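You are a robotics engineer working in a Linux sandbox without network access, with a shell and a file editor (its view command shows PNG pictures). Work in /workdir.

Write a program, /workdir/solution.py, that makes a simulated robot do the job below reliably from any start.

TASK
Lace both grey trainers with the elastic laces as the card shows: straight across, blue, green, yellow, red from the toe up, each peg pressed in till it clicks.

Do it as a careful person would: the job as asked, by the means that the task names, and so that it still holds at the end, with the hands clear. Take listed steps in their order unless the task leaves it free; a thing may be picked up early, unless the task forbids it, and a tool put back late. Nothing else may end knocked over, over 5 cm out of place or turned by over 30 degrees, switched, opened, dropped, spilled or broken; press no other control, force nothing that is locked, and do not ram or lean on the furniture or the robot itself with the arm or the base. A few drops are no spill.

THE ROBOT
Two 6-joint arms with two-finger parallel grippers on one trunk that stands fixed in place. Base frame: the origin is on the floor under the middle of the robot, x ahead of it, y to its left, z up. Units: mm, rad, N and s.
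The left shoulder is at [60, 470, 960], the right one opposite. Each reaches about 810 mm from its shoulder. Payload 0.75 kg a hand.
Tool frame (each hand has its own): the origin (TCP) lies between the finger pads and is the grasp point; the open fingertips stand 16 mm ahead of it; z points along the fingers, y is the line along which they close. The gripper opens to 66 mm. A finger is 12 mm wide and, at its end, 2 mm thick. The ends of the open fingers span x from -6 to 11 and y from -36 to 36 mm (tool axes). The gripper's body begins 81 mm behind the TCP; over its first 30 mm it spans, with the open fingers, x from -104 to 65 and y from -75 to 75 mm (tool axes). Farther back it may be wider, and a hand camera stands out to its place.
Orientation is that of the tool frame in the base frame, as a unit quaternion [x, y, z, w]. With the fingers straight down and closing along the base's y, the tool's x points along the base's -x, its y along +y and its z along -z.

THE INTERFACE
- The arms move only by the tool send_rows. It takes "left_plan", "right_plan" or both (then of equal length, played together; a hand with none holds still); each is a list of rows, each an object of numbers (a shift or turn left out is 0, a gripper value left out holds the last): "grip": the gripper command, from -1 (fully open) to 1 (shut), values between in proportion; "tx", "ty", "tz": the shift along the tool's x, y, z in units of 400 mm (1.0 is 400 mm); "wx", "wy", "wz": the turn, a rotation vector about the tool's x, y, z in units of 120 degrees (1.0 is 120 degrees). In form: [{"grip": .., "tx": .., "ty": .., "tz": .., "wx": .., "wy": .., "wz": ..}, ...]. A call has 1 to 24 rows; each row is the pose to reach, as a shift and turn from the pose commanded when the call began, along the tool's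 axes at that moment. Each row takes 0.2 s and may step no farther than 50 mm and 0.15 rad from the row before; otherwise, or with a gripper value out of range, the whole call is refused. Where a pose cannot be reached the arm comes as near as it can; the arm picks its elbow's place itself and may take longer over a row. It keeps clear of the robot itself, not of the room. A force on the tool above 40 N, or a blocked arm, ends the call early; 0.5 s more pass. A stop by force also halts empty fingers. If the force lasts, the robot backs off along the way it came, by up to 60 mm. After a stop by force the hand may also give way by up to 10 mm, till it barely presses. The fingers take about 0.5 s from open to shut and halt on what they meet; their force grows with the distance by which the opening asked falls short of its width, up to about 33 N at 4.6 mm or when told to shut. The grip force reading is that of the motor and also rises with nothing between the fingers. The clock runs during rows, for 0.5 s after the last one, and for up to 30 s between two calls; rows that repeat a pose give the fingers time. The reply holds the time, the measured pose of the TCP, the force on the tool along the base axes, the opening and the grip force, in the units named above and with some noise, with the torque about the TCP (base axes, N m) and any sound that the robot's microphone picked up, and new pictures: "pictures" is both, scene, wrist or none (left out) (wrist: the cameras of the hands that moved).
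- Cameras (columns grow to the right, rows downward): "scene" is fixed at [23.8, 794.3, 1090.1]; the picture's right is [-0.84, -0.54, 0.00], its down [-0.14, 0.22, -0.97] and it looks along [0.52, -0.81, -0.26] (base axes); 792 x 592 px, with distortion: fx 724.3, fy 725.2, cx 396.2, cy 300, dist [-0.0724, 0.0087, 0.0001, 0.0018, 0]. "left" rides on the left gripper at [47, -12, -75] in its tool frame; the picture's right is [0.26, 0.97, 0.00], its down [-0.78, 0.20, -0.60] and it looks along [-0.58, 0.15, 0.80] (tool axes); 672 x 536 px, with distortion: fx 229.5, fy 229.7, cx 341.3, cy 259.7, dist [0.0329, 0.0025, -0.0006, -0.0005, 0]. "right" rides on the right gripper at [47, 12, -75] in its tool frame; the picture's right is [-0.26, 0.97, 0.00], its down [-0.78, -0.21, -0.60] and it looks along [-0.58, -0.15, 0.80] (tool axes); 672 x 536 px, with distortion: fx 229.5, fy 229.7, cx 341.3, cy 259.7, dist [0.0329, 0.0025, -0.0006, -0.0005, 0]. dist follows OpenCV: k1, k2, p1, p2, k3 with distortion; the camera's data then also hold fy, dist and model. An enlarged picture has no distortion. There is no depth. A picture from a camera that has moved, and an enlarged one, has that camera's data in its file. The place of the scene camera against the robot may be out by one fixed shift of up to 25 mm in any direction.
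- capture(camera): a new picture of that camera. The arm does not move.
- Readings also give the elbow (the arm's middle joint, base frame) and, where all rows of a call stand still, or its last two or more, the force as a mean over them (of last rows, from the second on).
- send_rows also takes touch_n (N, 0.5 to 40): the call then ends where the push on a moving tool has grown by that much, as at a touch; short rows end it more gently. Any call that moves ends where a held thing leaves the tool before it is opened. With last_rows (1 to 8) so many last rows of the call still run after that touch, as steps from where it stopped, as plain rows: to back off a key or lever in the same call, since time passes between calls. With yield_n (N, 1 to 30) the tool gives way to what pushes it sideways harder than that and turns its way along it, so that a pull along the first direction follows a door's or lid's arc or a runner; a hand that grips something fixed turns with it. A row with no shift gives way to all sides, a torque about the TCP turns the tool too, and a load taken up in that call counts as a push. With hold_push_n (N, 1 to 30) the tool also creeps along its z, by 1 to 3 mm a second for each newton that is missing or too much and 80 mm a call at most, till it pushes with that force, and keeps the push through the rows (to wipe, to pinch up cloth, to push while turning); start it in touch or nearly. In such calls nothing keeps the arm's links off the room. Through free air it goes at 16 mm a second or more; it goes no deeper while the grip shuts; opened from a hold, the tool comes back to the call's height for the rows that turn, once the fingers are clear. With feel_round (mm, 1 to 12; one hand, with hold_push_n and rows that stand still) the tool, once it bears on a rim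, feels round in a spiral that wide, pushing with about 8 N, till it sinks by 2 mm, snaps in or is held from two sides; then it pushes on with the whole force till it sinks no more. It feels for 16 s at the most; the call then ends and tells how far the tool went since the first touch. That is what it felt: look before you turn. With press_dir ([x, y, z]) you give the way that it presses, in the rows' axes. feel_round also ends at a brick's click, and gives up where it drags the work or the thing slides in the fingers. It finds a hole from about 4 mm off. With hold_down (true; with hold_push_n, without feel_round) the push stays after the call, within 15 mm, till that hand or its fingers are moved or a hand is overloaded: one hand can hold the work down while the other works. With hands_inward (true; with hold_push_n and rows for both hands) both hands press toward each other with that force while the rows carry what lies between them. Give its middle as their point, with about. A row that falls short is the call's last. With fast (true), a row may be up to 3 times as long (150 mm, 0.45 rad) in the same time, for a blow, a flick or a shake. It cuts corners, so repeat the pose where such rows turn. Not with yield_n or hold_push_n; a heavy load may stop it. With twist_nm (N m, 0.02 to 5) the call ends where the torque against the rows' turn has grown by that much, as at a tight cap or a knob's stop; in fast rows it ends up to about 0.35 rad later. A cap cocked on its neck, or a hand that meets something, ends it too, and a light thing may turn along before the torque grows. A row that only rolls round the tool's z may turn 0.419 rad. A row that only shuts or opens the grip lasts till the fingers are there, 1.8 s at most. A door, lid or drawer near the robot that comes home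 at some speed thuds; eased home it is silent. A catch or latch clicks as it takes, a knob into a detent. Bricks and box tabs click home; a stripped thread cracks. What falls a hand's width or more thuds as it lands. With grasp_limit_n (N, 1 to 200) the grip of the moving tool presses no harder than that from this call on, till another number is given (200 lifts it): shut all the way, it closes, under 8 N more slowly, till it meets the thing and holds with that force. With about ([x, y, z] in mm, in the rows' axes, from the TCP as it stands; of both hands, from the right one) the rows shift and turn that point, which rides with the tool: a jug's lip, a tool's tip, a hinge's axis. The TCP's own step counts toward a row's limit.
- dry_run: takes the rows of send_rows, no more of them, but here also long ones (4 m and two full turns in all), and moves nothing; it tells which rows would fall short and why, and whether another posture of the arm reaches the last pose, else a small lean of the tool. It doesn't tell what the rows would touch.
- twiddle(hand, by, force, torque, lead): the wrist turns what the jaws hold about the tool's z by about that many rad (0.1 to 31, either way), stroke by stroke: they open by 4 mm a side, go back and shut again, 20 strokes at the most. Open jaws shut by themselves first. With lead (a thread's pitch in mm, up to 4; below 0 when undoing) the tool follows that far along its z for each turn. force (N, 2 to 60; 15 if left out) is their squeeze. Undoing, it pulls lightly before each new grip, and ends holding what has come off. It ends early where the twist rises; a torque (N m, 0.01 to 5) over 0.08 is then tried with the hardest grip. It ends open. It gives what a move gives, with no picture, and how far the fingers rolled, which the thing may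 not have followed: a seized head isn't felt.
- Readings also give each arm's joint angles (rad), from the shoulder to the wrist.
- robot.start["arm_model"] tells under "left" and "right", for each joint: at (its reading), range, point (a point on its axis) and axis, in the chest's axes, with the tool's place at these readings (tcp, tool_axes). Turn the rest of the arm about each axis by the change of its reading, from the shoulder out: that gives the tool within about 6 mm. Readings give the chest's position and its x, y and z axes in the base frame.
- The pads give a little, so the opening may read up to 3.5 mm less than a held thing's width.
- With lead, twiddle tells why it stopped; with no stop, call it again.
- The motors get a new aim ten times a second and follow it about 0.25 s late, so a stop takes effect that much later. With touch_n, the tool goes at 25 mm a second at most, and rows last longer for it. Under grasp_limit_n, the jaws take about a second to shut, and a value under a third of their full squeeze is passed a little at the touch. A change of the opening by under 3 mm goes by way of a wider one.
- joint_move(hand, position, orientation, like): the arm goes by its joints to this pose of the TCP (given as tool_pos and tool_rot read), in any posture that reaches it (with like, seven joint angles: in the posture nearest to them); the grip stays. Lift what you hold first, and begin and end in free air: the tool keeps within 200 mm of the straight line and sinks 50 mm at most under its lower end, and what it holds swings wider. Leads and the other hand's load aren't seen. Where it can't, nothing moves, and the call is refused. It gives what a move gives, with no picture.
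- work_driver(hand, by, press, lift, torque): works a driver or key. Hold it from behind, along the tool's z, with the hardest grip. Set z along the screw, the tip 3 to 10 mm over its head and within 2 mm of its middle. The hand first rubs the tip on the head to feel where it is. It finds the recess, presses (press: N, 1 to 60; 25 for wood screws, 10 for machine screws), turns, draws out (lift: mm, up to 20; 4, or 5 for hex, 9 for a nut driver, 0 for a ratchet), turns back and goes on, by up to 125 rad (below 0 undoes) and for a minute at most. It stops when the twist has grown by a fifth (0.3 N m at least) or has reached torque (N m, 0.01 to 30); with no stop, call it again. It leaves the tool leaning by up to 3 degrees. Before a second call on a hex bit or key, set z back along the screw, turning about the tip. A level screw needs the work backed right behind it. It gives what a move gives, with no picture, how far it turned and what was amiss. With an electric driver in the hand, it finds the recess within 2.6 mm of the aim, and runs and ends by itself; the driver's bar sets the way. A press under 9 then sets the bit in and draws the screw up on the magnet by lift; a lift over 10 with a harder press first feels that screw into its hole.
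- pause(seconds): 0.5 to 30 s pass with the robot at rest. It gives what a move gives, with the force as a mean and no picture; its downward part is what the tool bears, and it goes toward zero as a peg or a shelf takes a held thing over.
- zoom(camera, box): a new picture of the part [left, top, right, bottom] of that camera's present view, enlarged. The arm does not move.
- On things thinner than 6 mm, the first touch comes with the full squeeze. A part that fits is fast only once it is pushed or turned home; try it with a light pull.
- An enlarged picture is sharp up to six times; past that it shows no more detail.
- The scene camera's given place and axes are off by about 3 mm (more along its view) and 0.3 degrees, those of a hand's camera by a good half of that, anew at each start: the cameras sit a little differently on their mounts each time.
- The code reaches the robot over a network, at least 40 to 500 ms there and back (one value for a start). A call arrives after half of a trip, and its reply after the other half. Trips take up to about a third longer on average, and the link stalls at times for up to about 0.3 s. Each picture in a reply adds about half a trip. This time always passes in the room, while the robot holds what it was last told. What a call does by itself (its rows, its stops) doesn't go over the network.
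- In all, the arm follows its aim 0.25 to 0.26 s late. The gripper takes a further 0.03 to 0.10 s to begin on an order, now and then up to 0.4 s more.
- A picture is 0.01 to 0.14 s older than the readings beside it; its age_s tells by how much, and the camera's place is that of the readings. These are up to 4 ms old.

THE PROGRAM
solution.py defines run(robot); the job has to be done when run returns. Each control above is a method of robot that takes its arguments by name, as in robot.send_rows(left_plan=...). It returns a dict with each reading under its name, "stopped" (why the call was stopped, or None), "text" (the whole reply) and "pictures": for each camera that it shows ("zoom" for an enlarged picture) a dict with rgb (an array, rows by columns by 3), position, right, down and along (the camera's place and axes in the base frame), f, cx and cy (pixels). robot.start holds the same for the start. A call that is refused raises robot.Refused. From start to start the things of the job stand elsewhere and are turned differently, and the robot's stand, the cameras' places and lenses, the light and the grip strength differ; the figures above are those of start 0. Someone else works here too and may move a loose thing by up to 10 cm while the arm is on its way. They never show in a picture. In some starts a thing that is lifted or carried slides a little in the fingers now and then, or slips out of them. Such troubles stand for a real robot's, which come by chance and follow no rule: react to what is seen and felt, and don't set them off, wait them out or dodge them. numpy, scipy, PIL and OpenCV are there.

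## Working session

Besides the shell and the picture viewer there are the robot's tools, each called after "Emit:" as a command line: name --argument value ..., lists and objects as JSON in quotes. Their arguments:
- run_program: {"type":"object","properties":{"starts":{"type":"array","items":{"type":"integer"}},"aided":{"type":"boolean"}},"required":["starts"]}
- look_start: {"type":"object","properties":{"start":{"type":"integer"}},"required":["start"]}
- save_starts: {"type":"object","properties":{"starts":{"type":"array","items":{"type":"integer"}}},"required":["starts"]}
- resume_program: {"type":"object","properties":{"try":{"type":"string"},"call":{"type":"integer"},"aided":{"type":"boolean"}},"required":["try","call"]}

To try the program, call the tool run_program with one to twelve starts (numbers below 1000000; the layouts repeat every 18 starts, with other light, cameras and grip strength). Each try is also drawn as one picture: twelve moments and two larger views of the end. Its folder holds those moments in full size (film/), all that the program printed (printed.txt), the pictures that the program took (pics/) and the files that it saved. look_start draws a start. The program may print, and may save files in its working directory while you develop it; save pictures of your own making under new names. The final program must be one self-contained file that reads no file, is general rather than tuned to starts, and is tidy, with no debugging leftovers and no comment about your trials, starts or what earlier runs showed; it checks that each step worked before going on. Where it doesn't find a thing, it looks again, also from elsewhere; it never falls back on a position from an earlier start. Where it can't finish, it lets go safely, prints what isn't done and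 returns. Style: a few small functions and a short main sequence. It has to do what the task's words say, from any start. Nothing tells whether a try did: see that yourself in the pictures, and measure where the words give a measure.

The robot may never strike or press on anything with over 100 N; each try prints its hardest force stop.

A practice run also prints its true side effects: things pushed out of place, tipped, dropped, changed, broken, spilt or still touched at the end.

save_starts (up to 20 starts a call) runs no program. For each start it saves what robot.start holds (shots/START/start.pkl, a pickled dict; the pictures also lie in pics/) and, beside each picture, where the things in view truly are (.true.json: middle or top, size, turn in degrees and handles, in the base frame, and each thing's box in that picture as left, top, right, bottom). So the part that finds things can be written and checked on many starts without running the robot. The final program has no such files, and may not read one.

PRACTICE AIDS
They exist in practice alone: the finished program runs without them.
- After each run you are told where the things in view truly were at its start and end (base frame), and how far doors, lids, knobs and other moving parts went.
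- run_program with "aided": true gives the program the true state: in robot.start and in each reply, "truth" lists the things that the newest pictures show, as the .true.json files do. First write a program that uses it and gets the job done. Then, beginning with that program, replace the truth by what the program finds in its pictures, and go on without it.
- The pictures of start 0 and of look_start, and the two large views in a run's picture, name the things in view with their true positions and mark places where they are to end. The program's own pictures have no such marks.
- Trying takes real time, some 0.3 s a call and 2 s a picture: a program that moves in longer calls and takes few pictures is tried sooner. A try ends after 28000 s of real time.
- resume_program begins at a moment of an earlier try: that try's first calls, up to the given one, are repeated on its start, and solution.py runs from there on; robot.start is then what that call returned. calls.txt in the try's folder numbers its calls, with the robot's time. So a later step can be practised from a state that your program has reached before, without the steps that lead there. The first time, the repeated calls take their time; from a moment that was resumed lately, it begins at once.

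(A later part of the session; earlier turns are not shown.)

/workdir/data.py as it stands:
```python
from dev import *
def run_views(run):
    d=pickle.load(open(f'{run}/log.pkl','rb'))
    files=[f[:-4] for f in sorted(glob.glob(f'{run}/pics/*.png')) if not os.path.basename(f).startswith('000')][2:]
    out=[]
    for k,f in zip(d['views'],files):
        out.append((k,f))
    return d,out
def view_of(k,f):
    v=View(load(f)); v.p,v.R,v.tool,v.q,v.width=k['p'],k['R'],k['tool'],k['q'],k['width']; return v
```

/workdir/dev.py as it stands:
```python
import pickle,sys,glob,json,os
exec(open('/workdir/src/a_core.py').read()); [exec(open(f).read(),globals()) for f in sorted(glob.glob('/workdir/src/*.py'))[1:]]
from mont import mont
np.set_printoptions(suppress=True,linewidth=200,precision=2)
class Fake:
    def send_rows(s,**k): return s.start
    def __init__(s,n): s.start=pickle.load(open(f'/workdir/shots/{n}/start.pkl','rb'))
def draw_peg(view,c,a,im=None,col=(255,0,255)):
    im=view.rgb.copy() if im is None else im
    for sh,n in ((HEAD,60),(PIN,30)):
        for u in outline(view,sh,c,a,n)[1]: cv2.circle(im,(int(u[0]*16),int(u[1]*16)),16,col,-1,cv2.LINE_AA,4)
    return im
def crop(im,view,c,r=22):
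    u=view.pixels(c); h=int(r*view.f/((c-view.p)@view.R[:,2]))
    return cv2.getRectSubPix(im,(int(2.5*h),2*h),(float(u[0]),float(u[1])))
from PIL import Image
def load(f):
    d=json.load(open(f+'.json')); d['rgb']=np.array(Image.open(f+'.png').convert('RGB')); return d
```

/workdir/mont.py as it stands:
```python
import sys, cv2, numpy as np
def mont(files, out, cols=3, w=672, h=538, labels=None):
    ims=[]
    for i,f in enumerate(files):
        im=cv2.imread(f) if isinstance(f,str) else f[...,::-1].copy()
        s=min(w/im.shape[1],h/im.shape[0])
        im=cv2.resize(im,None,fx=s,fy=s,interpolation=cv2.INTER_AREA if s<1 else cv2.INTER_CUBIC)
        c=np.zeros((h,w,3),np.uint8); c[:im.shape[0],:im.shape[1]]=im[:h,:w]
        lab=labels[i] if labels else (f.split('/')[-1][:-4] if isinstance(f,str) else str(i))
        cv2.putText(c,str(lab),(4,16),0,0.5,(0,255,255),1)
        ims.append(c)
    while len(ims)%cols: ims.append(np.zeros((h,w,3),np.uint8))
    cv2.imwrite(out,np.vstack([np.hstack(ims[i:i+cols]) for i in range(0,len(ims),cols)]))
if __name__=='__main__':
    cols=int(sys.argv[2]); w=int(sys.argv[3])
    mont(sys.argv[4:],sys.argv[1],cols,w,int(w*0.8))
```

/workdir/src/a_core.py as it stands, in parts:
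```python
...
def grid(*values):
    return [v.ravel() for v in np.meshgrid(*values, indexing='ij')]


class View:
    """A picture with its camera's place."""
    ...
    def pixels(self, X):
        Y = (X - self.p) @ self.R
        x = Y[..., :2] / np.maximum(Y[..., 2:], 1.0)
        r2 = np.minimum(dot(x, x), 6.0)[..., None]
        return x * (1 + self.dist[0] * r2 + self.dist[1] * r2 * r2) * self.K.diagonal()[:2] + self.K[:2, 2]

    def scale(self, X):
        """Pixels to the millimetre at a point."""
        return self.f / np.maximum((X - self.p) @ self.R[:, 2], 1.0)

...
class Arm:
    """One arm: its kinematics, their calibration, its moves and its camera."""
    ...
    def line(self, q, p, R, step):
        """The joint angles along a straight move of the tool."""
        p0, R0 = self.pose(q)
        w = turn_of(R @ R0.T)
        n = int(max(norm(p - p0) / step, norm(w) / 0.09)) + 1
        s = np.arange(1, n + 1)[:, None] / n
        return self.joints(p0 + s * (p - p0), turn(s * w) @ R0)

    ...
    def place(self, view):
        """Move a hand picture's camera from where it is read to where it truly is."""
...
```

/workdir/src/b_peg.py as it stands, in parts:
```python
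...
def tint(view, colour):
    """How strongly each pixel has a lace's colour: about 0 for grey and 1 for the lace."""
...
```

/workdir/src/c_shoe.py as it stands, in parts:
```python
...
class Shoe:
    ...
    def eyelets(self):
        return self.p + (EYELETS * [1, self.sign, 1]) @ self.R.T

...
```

View /workdir/v/a.png

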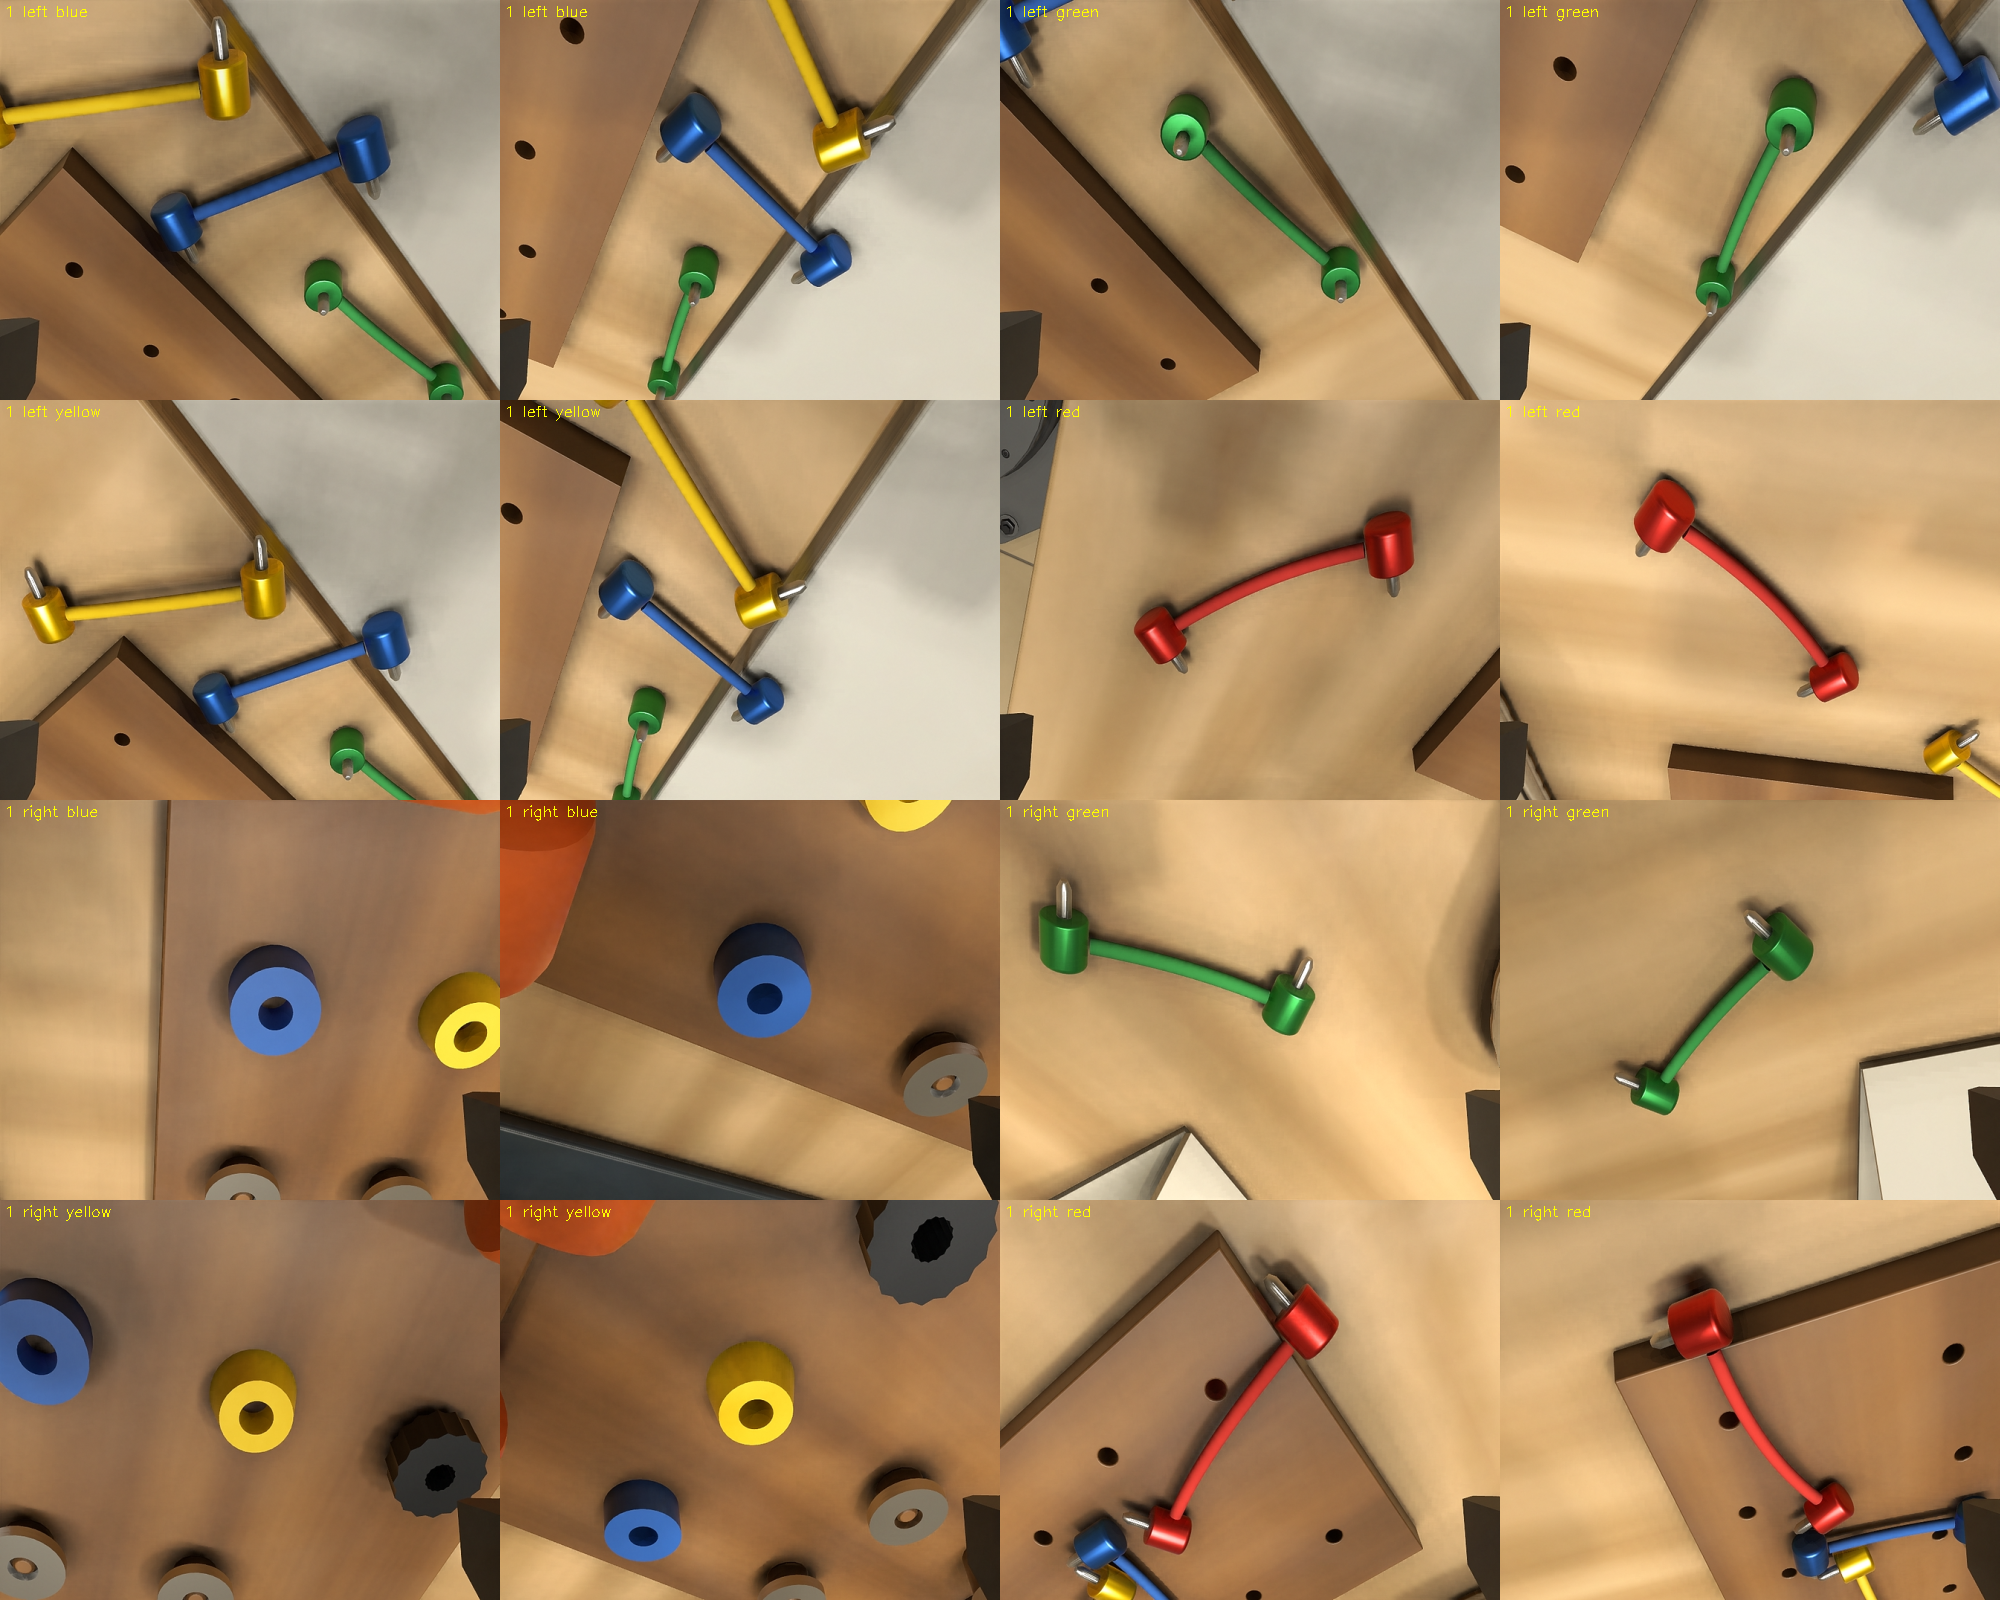

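```bash
cd /workdir; ls -d runs/01[2345]*; ls runs/013_start0/pics/*.png runs/014_start0/pics/*.png | xargs -n1 basename | tr '\n' ' '; echo; cat runs/013_start0/printed.txt | cut -c1-220 | head -30; cat runs/014_start0/printed.txt | cut -c1-220 | head -30
```

```text
runs/012_start0
runs/013_start0
runs/014_start0
runs/015_start1
runs/015_start3
066_zoom.png 068_zoom.png 069_zoom.png 073_zoom.png 074_zoom.png 054_zoom.png 056_zoom.png 059_zoom.png 061_zoom.png 064_zoom.png 065_zoom.png 070_zoom.png 071_zoom.png 072_zoom.png 
dict_keys(['stopped', 'text', 'time_s', 'left_tool_pos', 'left_tool_rot', 'left_contact_force', 'left_mean force', 'left_wrist_torque', 'left_grip_width', 'left_grip_force', 'left_joint angles', 'left_elbow', 'right_tool
spin 59.9 w 10.7 32.8 F [-5.4  1.7 -0.2] []
[0.12, 0.03, 0.1]
     {'name': 'yellow elastic lace', 'centre': [520.0, 143.0, 825.0], 'corners': [[510.0, 159.0, 833.0], [538.0, 131.0, 812.0], [538.0, 131.0, 812.0], [510.0, 163.0, 833.0]]}
     {'name': 'yellow lace peg', 'centre': [543.0, 133.0, 807.0], 'yaw': 161.0, 'tilt': 63}
     {'name': 'yellow lace peg', 'centre': [510.0, 168.0, 827.0], 'yaw': -98.0, 'tilt': 19}
spin 61.5 w 10.7 33.2 F [-4.9  1.6  0.1] []
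[0.08, 0.0, 0.18]
     {'name': 'yellow elastic lace', 'centre': [518.0, 144.0, 827.0], 'corners': [[509.0, 160.0, 835.0], [535.0, 132.0, 814.0], [535.0, 132.0, 814.0], [510.0, 164.0, 834.0]]}
     {'name': 'yellow lace peg', 'centre': [540.0, 133.0, 809.0], 'yaw': 162.0, 'tilt': 64}
     {'name': 'yellow lace peg', 'centre': [512.0, 169.0, 828.0], 'yaw': -112.0, 'tilt': 18}
open 63.3 w 19.9 0.6 F [ 2.6 -0.4 -5.2] []
     {'name': 'yellow elastic lace', 'centre': [517.0, 148.0, 824.0], 'corners': [[509.0, 165.0, 830.0], [533.0, 135.0, 813.0], [533.0, 135.0, 813.0], [510.0, 168.0, 829.0]]}
     {'name': 'yellow lace peg', 'centre': [538.0, 137.0, 808.0], 'yaw': 168.0, 'tilt': 65}
     {'name': 'yellow lace peg', 'centre': [512.0, 174.0, 824.0], 'yaw': -112.0, 'tilt': 15}
dict_keys(['stopped', 'text', 'time_s', 'left_tool_pos', 'left_tool_rot', 'left_contact_force', 'left_wrist_torque', 'left_grip_width', 'left_grip_force', 'left_joint angles', 'left_elbow', 'right_tool_pos', 'right_tool_
watch [ 0.97  0.76  1.81 -3.12  0.98 -0.31] [418.49  25.56 875.85]
snap 66.6 w 10.5 33.3 F [-3.   1.7  2.3] ['the left tool went since the first touch: [-2.2, 1.8, -5.0]', 'stopped in row 10 (left hand): it sank and bears again, or is held from two sides; the commanded pose is now the m
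     {'name': 'yellow elastic lace', 'centre': [535.0, 156.0, 818.0], 'corners': [[533.0, 181.0, 814.0], [538.0, 130.0, 821.0], [538.0, 130.0, 821.0], [533.0, 181.0, 814.0]]}
     {'name': 'yellow lace peg', 'centre': [535.0, 123.0, 822.0], 'yaw': 97.0, 'tilt': 105}
     {'name': 'yellow lace peg', 'centre': [529.0, 187.0, 812.0], 'yaw': -87.0, 'tilt': 96}
```

```bash
cd /workdir; python3 mont.py v/a.png 4 480 runs/013_start0/pics/0{66,68,73,74}_zoom.png runs/014_start0/pics/0{56,59,61,64,65,70,71,72}_zoom.png
```

```text
(no output)
```

View /workdir/v/a.png

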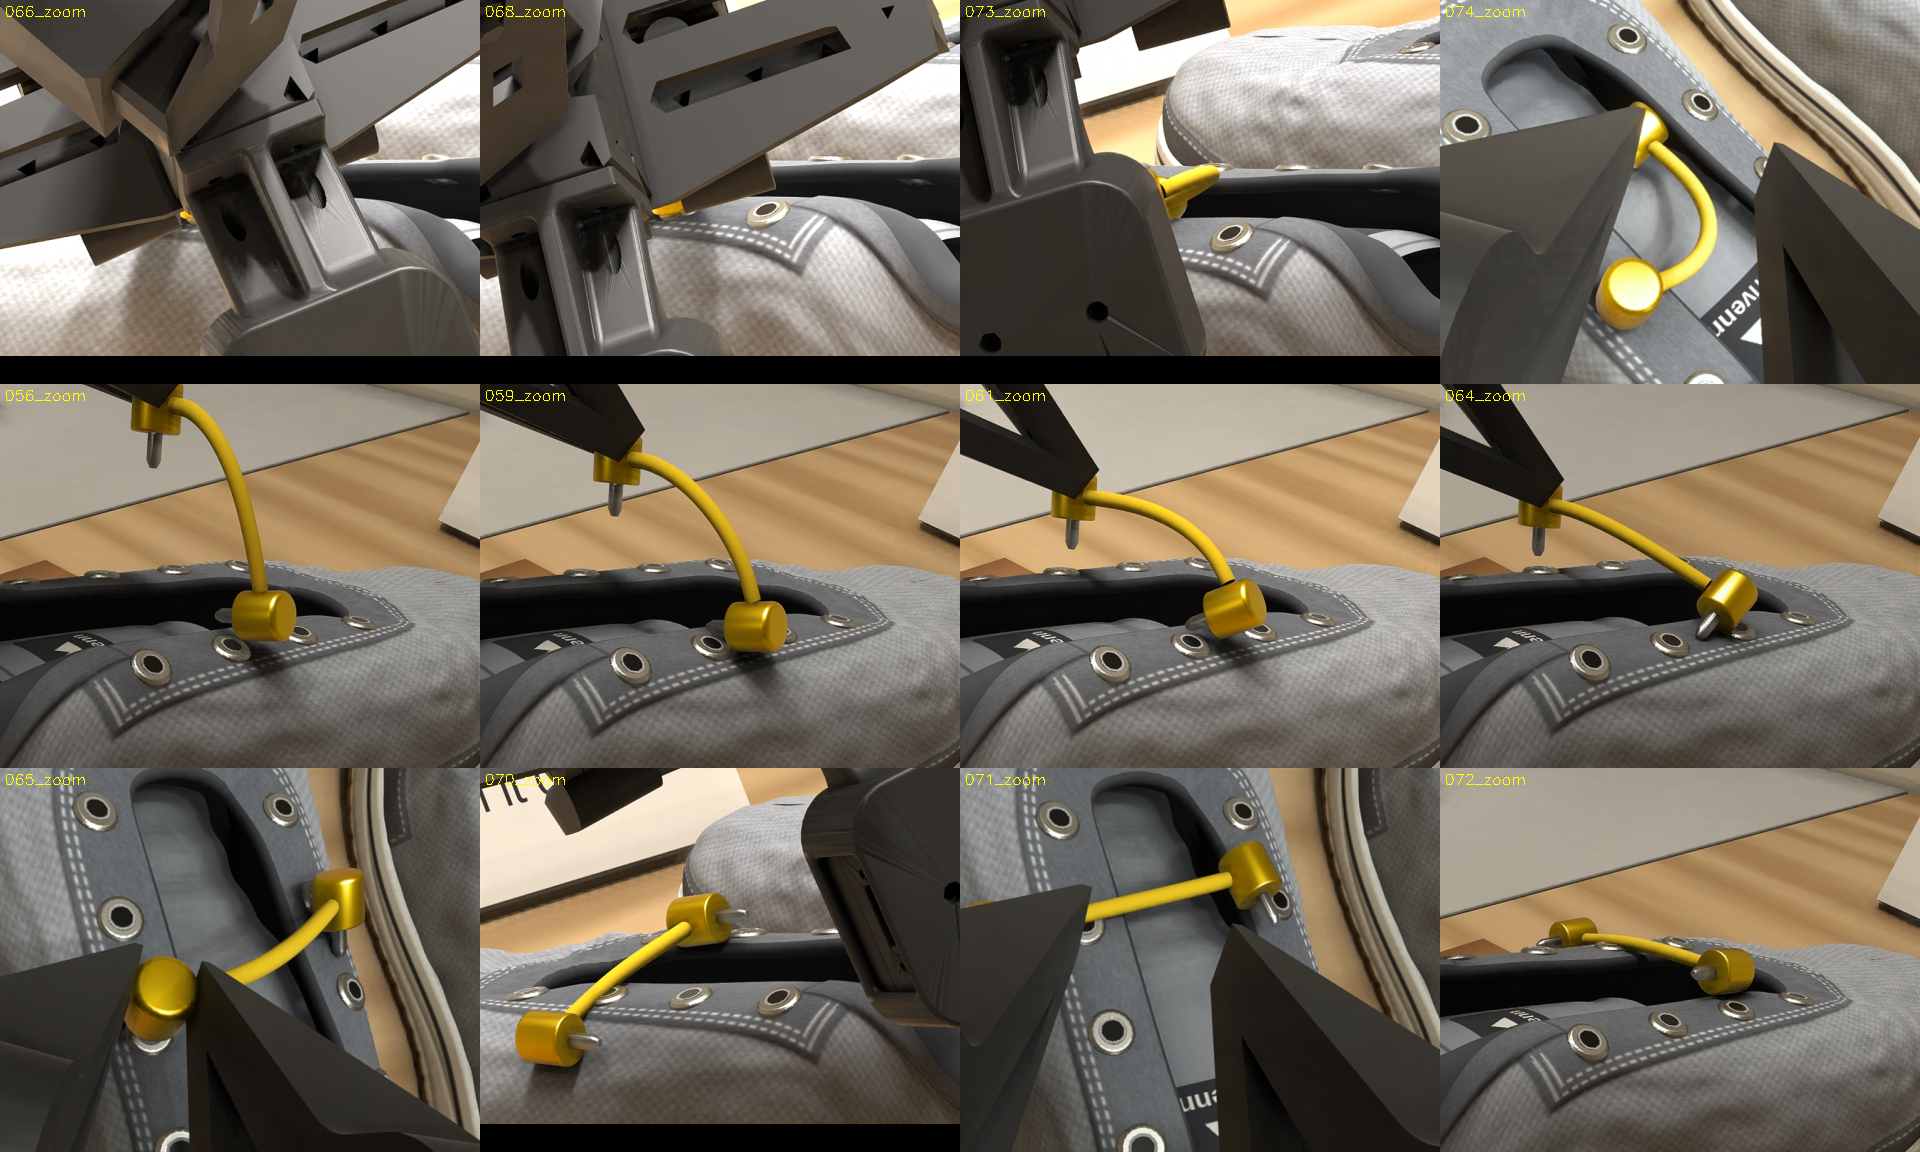

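```bash
cd /workdir; cat > t15.py <<'E'
from data import *
import time
xs=np.arange(-170,150,1.0); ys=np.arange(-70,70.1,1.0); zs=np.arange(-78,30,1.5)
GX,GY=np.meshgrid(xs,ys,indexing='ij')
tot=np.zeros((len(zs),)+GX.shape,np.float32); cnt=tot.copy()
t0=time.time()
for n in (1,2,3,4,7,8):
    d,vs=run_views(f'runs/016_start{n}')
    for side,sign in (('left',1),('right',-1)):
        o=d['out'][side]; A=Arm(Fake(n),side); A.offsets,A.mount,A.eye=o['offsets'],o['mount'],o['eye']
        V=[]
        for k,f in vs:
            if k['side']==side:
                if k['by']=='run' and k['tag']!='survey': continue
                v=view_of(k,f); A.place(v); g=v.rgb.astype(np.float32).mean(2)
                s=max(0.5,v.scale(o['p'])*0.5)
                v.g=np.log(cv2.GaussianBlur(g,(0,0),s)+10); V.append(v)
        for iz,z in enumerate(zs):
            P=o['p']+np.stack([GX,GY*sign,np.full_like(GX,z)],-1)@o['R'].T
            S=0;N=0
            for v in V:
                uv=v.pixels(P).astype(np.float32); ok=((uv>0)&(uv<v.size)).all(-1)
                w=cv2.remap(v.g,uv,None,cv2.INTER_LINEAR)
                w=w-cv2.GaussianBlur(w,(0,0),2); w=w/np.sqrt(cv2.GaussianBlur(w*w,(0,0),2)+1e-5)*ok
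                S=S+w; N=N+w*w; 
            tot[iz]+=S*S-N; 
    print(n,time.time()-t0,flush=True)
np.save('/tmp/vol.npy',tot)
E
python3 t15.py
```

```text
1 5.750394344329834
2 11.736989736557007
3 17.41004991531372
4 23.205494165420532
7 30.45423173904419
8 36.30473732948303
```

```bash
cd /workdir; cat > t16.py <<'E'
import numpy as np,cv2
import matplotlib; matplotlib.use('Agg'); import matplotlib.pyplot as plt
xs=np.arange(-170,150,1.0); ys=np.arange(-70,70.1,1.0); zs=np.arange(-78,30,1.5)
t=np.load('/tmp/vol.npy'); t=np.array([cv2.GaussianBlur(a,(0,0),1.2) for a in t])
fig,ax=plt.subplots(4,4,figsize=(18,12))
for a,x in zip(ax.ravel(),(-150,-130,-110,-90,-70,-55,-45,-37,-25,-12,0,12,25,37,60,90)):
    i=np.argmin(abs(xs-x)); s=t[:,i-2:i+3].mean(1)
    a.imshow(np.clip(s,0,None)**.5,extent=[-70.5,70.5,zs[0]-.75,zs[-1]+.75],origin='lower'); a.set_title(x); a.grid(alpha=.3)
plt.tight_layout(); plt.savefig('v/a.png',dpi=90)
E
python3 t16.py
```

```text
Traceback (most recent call last):
  File "/workdir/t16.py", line 2, in <module>
    import matplotlib; matplotlib.use('Agg'); import matplotlib.pyplot as plt
    ^^^^^^^^^^^^^^^^^
ModuleNotFoundError: No module named 'matplotlib'
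```

View /workdir/v/a.png

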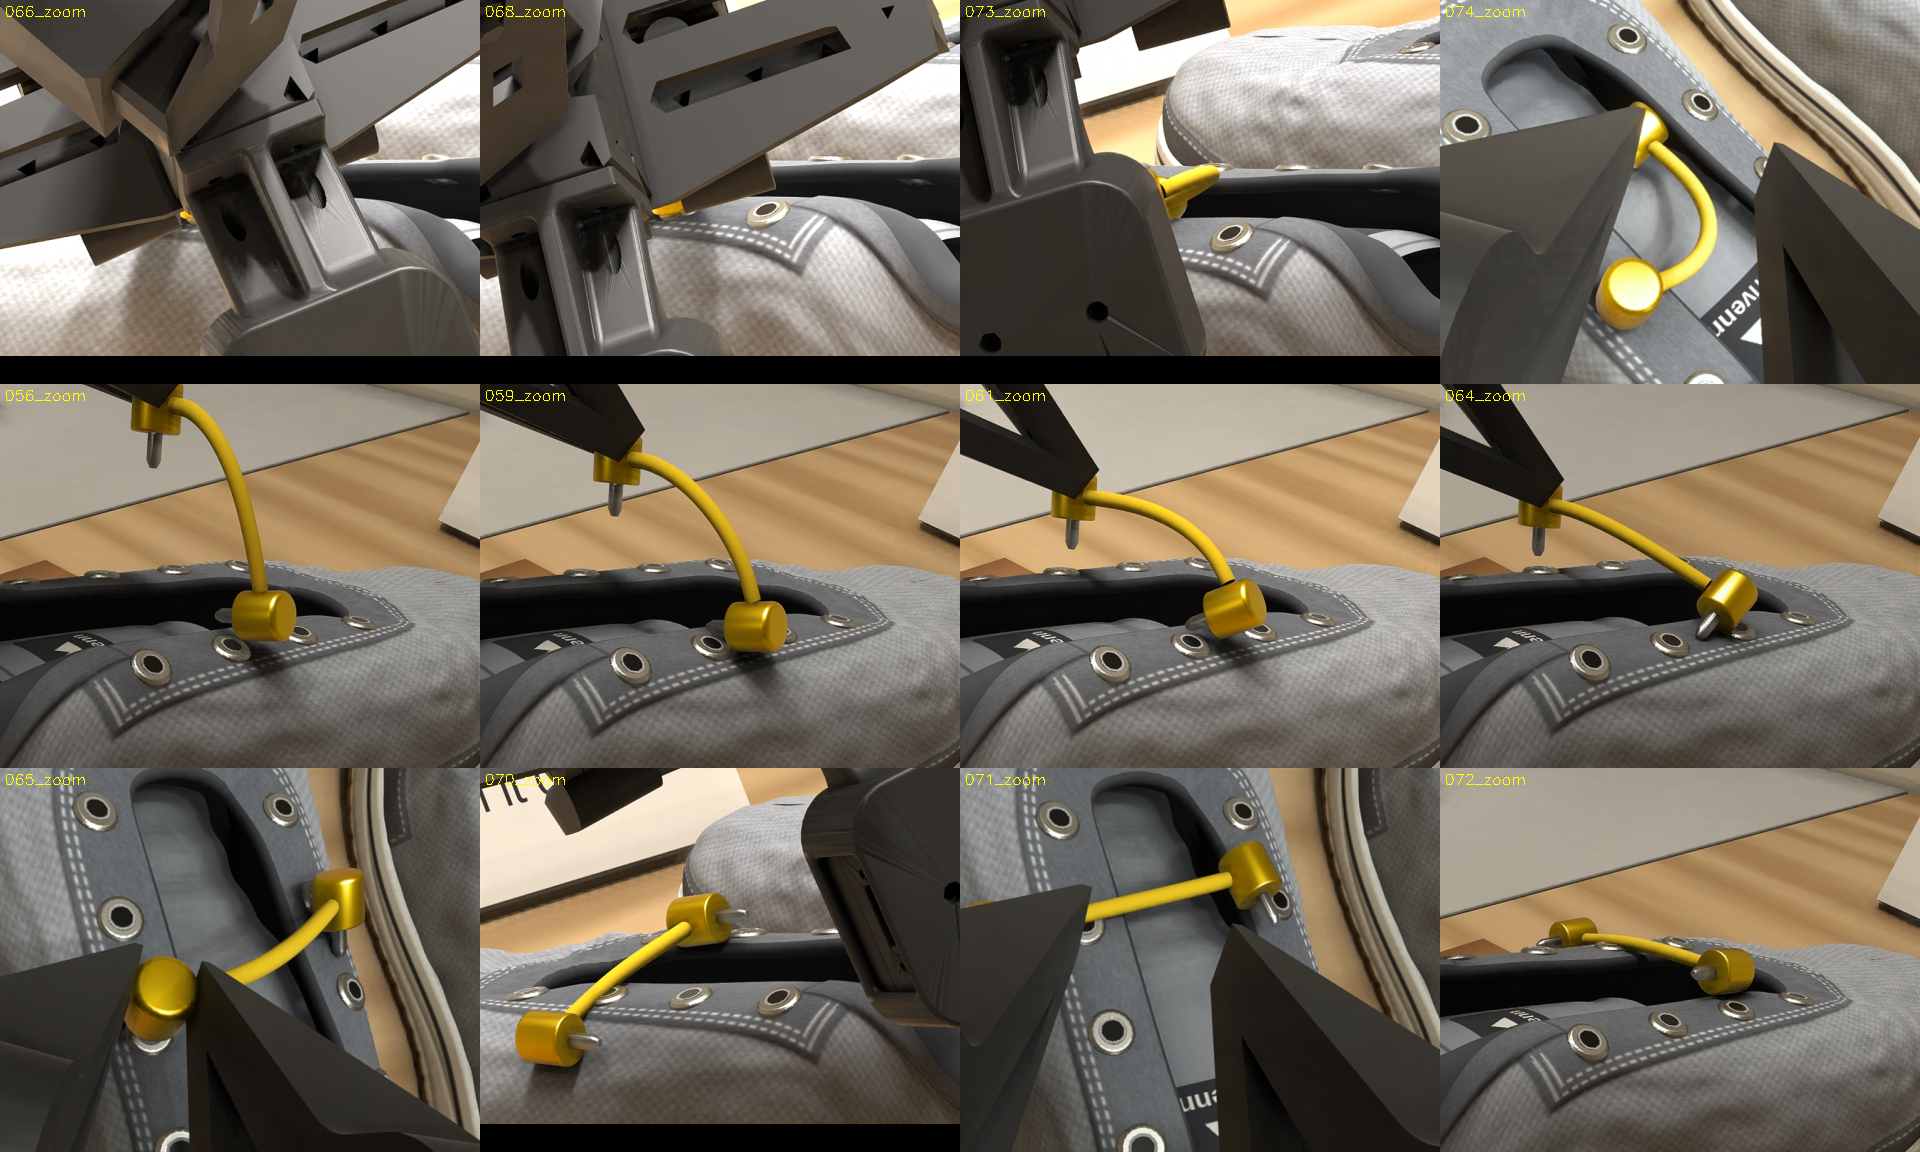

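```bash
cd /workdir; cat > t16.py <<'E'
import numpy as np,cv2,sys
from mont import mont
xs=np.arange(-170,150,1.0); ys=np.arange(-70,70.1,1.0); zs=np.arange(-78,30,1.5)
t=np.load('/tmp/vol.npy'); t=np.array([cv2.GaussianBlur(a,(0,0),1.2) for a in t])
ims=[];X=(-150,-130,-110,-90,-70,-55,-45,-37,-25,-12,0,12,25,37,60,90)
def sections(model=None):
  for x in X:
    i=np.argmin(abs(xs-x)); s=np.clip(t[:,i-2:i+3].mean(1),0,None)**.6; s=(s/s.max()*255).astype(np.uint8)
    im=cv2.applyColorMap(cv2.resize(s[::-1],(141*3,324),interpolation=cv2.INTER_LINEAR),cv2.COLORMAP_VIRIDIS)
    P=lambda y,z:(int((y+70.5)*3),int((zs[-1]+.75-z)*3))
    for y in range(-60,61,20): cv2.line(im,P(y,-80),P(y,30),(110,110,110),1)
    for z in range(-60,21,20): cv2.line(im,P(-70,z),P(70,z),(110,110,110) if z else (200,200,200),1)
    if model:
        for y in ys: cv2.circle(im,P(y,model(x,y)),1,(0,0,255),-1)
    ims.append(im[...,::-1])
  mont(ims,'v/a.png',4,425,326,list(X))
if __name__=='__main__': sections()
E
python3 t16.py && echo ok
```

```text
ok
```

View /workdir/v/a.png

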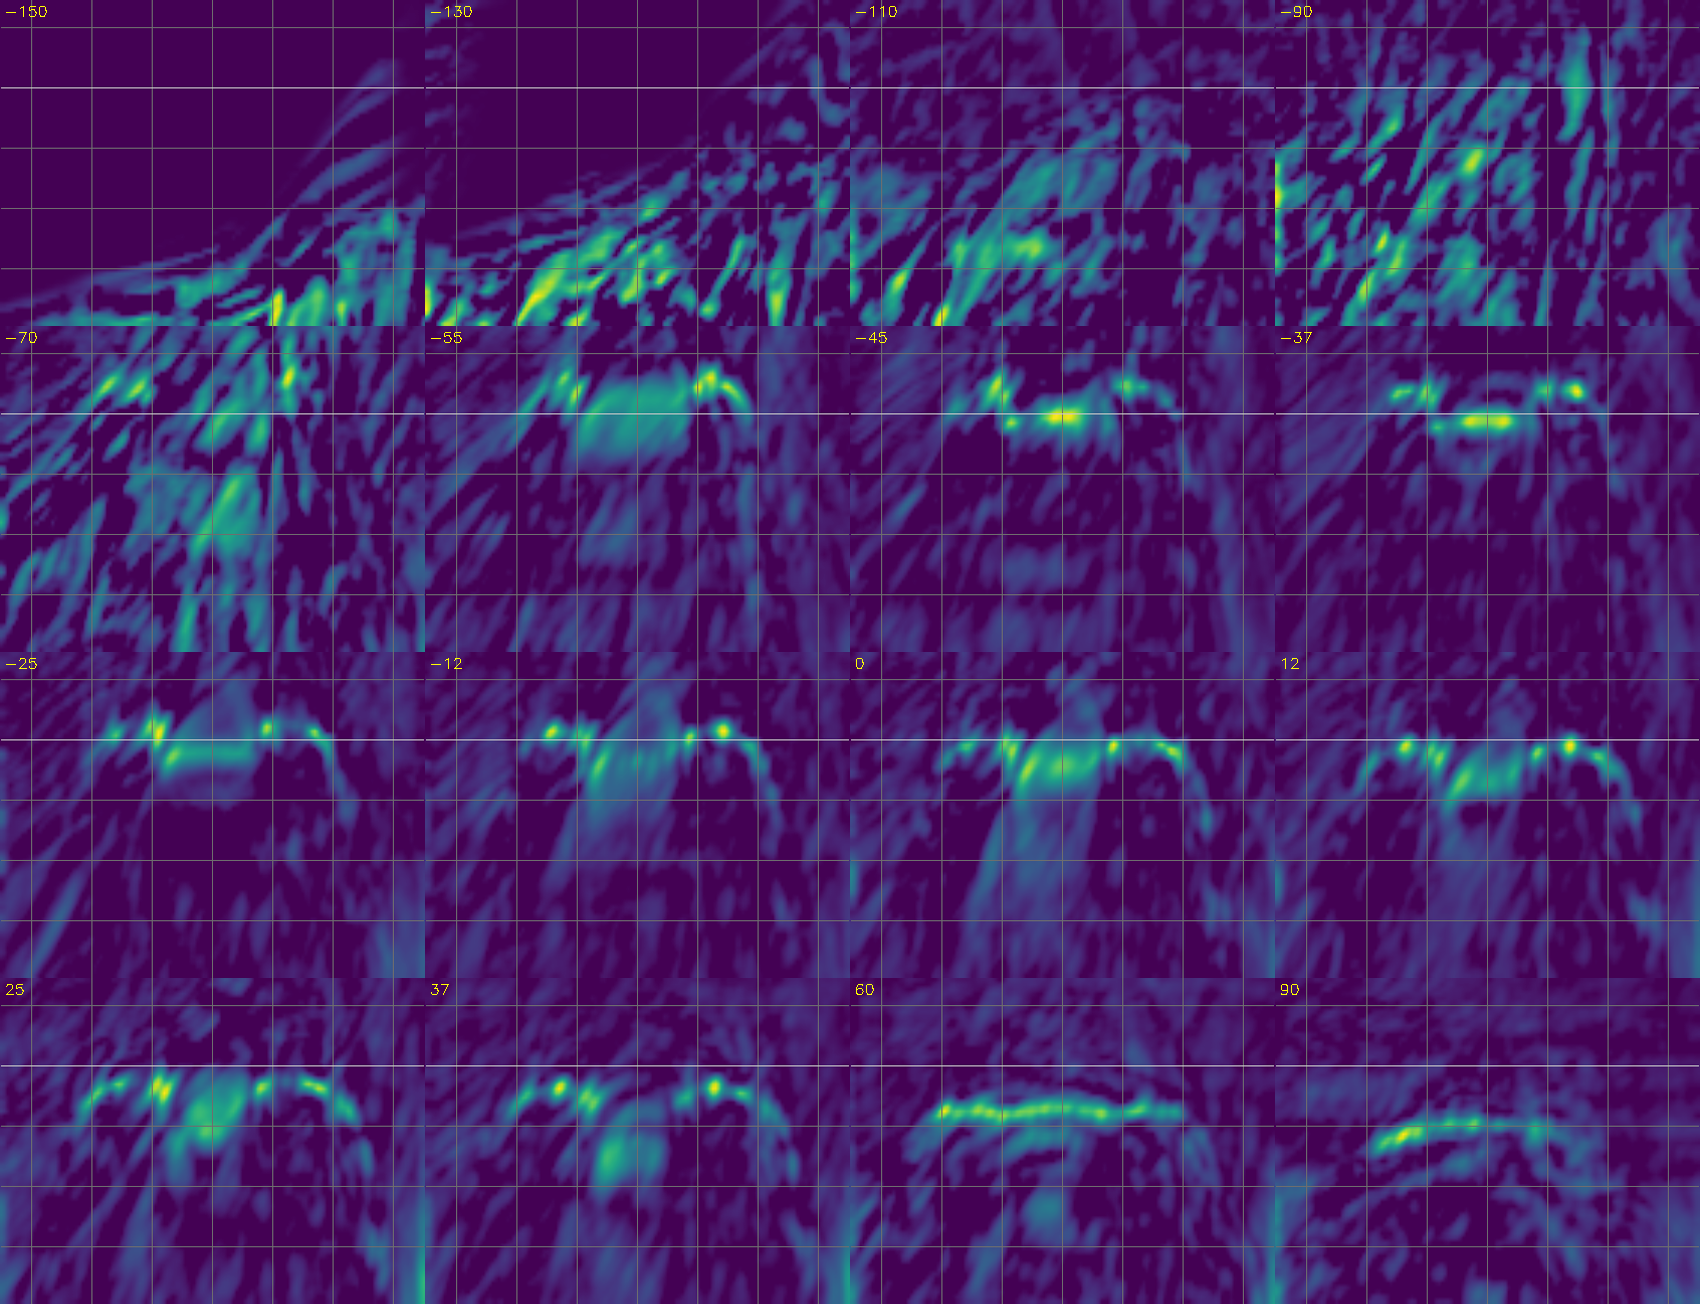

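```bash
cd /workdir; cat > t17.py <<'E'
from data import *
OUT=np.array([[-168,0,85],[-160,24,92],[-135,38,88],[-100,42,85],[-60,44,89],[-37,45,85],[37,53,70.5],[60,53,63],[90,47,57],[108,34,50],[120,0,30]])
def H(x,y):
    w,t=np.interp(x,OUT[:,0],OUT[:,1]),np.interp(x,OUT[:,0],OUT[:,2])
    return t*np.maximum(1-(np.abs(y)/(w+1e-3))**6,0)**.2-77
ims=[]
for n in (1,4):
    d,vs=run_views(f'runs/016_start{n}')
    V=[View(load(f'runs/016_start{n}/pics/000_scene'))]
    for side in ('left','right'):
        o=d['out'][side]; A=Arm(Fake(n),side); A.offsets,A.mount,A.eye=o['offsets'],o['mount'],o['eye']
        if side=='left': V.append(A.place(View(load(f'runs/016_start{n}/pics/001_left'))))
        else: V.append(A.place(View(load(f'runs/016_start{n}/pics/002_right'))))
    for v in V:
        o=d['out']['left']; c=(d['out']['left']['p']+d['out']['right']['p'])/2
        im=cv2.resize(v.rgb,None,fx=3,fy=3,interpolation=cv2.INTER_CUBIC)
        for side,sign in (('left',1),('right',-1)):
            o=d['out'][side]
            for x in OUT[:,0]:
                w=np.interp(x,OUT[:,0],OUT[:,1]); y=w*np.sin(np.linspace(-np.pi/2,np.pi/2,60))*1.001
                P=o['p']+np.c_[np.full(60,x),y,H(x,y)]@o['R'].T
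                cv2.polylines(im,[(v.pixels(P)*3+1).astype(np.int32)],False,(255,0,255),1)
            for u in v.pixels(Shoe(sign,o['p'],o['R']).eyelets()): cv2.circle(im,tuple((u*3+1).astype(int)),2,(0,255,0),-1)
        u=v.pixels(c-[30,0,30])*3; h=int(v.scale(c)*3*180)
        ims.append(cv2.getRectSubPix(im,(int(2.5*h),2*h),(float(u[0]),float(u[1]))))
mont(ims,'v/a.png',3,660,528)
E
python3 t17.py && echo ok
```

```text
ok
```

View /workdir/v/a.png

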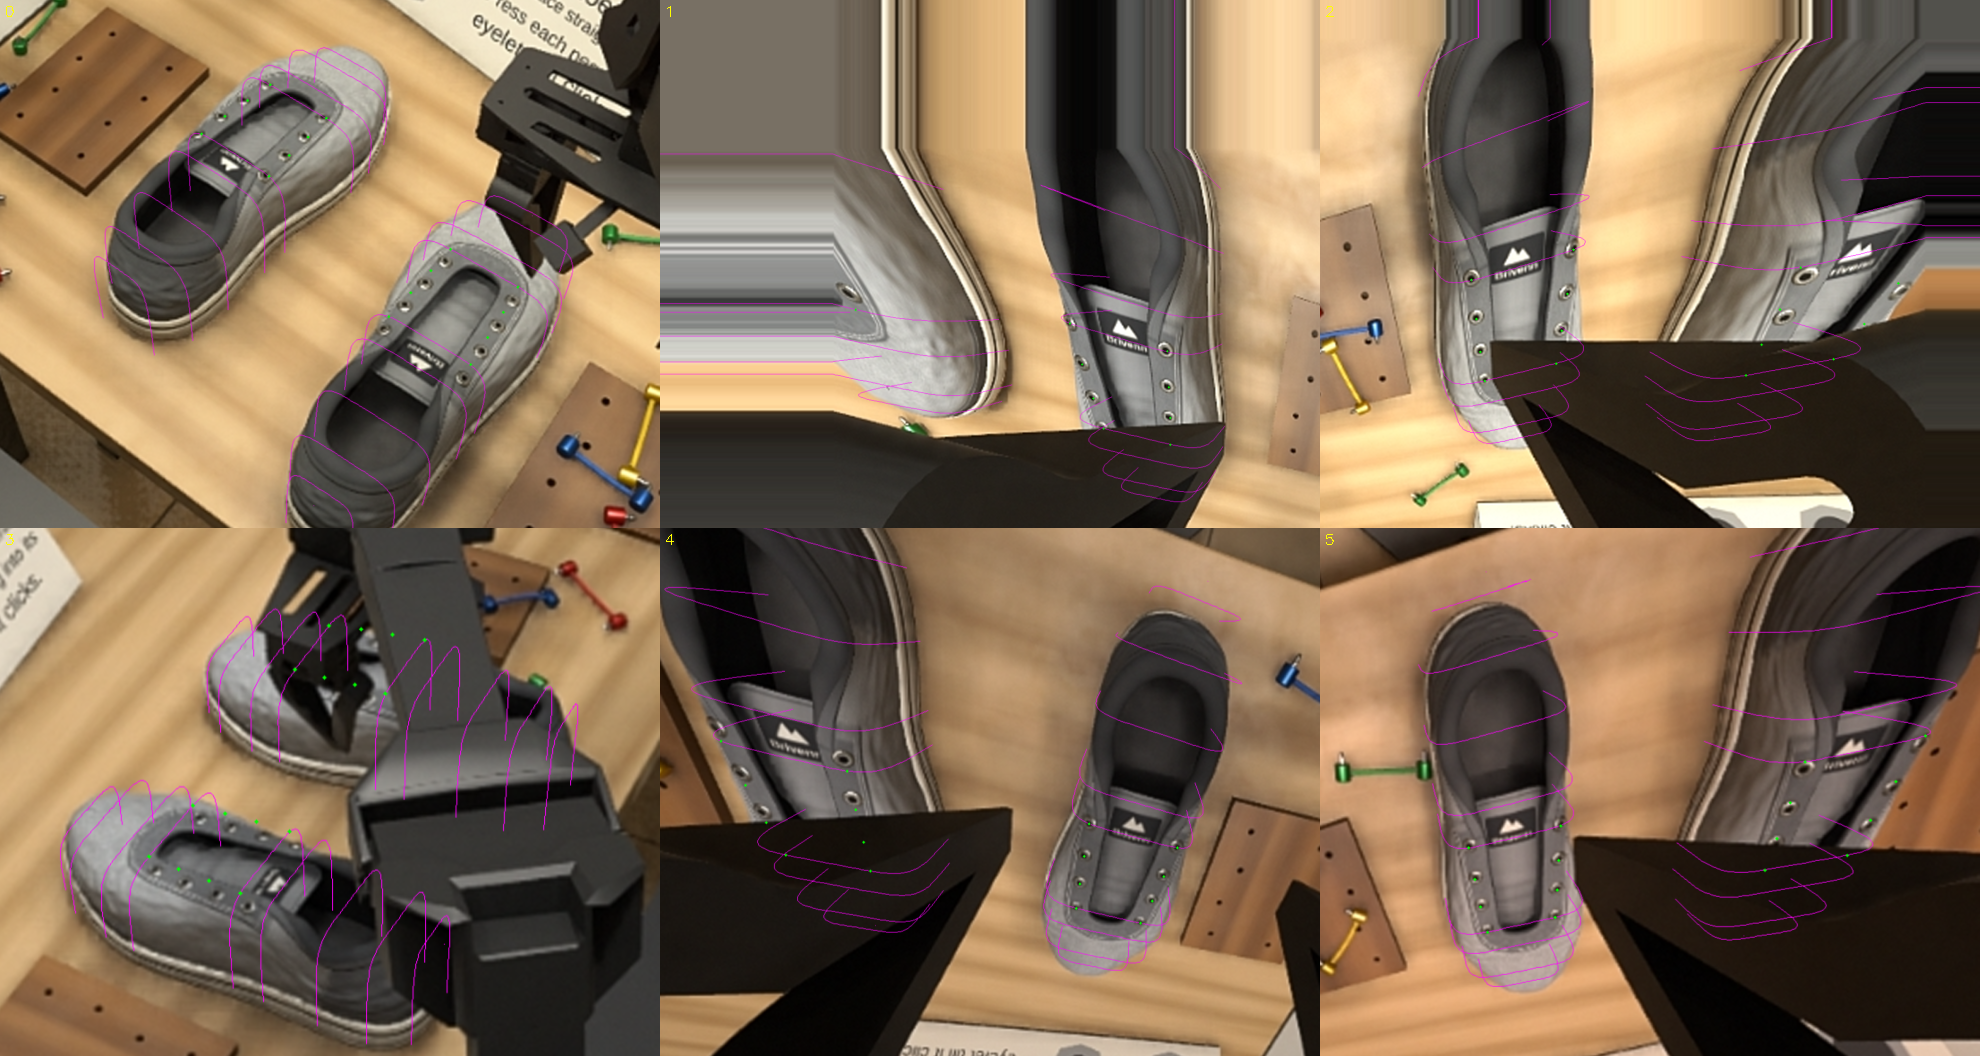

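```bash
cd /workdir
python3 - <<'E'
from data import *
ims=[];lab=[]
for n,col in ((2,'yellow'),(4,'yellow'),(5,'yellow'),(7,'yellow'),(10,'yellow'),(11,'yellow'),(2,'red'),(8,'red'),(5,'green'),(9,'green'),(6,'blue'),(12,'blue')):
    d,vs=run_views(f'runs/016_start{n}')
    k,f=[(k,f) for k,f in vs if k['by']=='run' and k['tag']==col and k['side']=='left'][0]
    v=view_of(k,f); t=tint(v,col)
    ims+=[v.rgb,cv2.applyColorMap((t*255).astype(np.uint8),cv2.COLORMAP_TURBO)[...,::-1]]; lab+=[n,col]
mont(ims,'v/a.png',6,333,266,lab)
E
```

```text
(no output)
```

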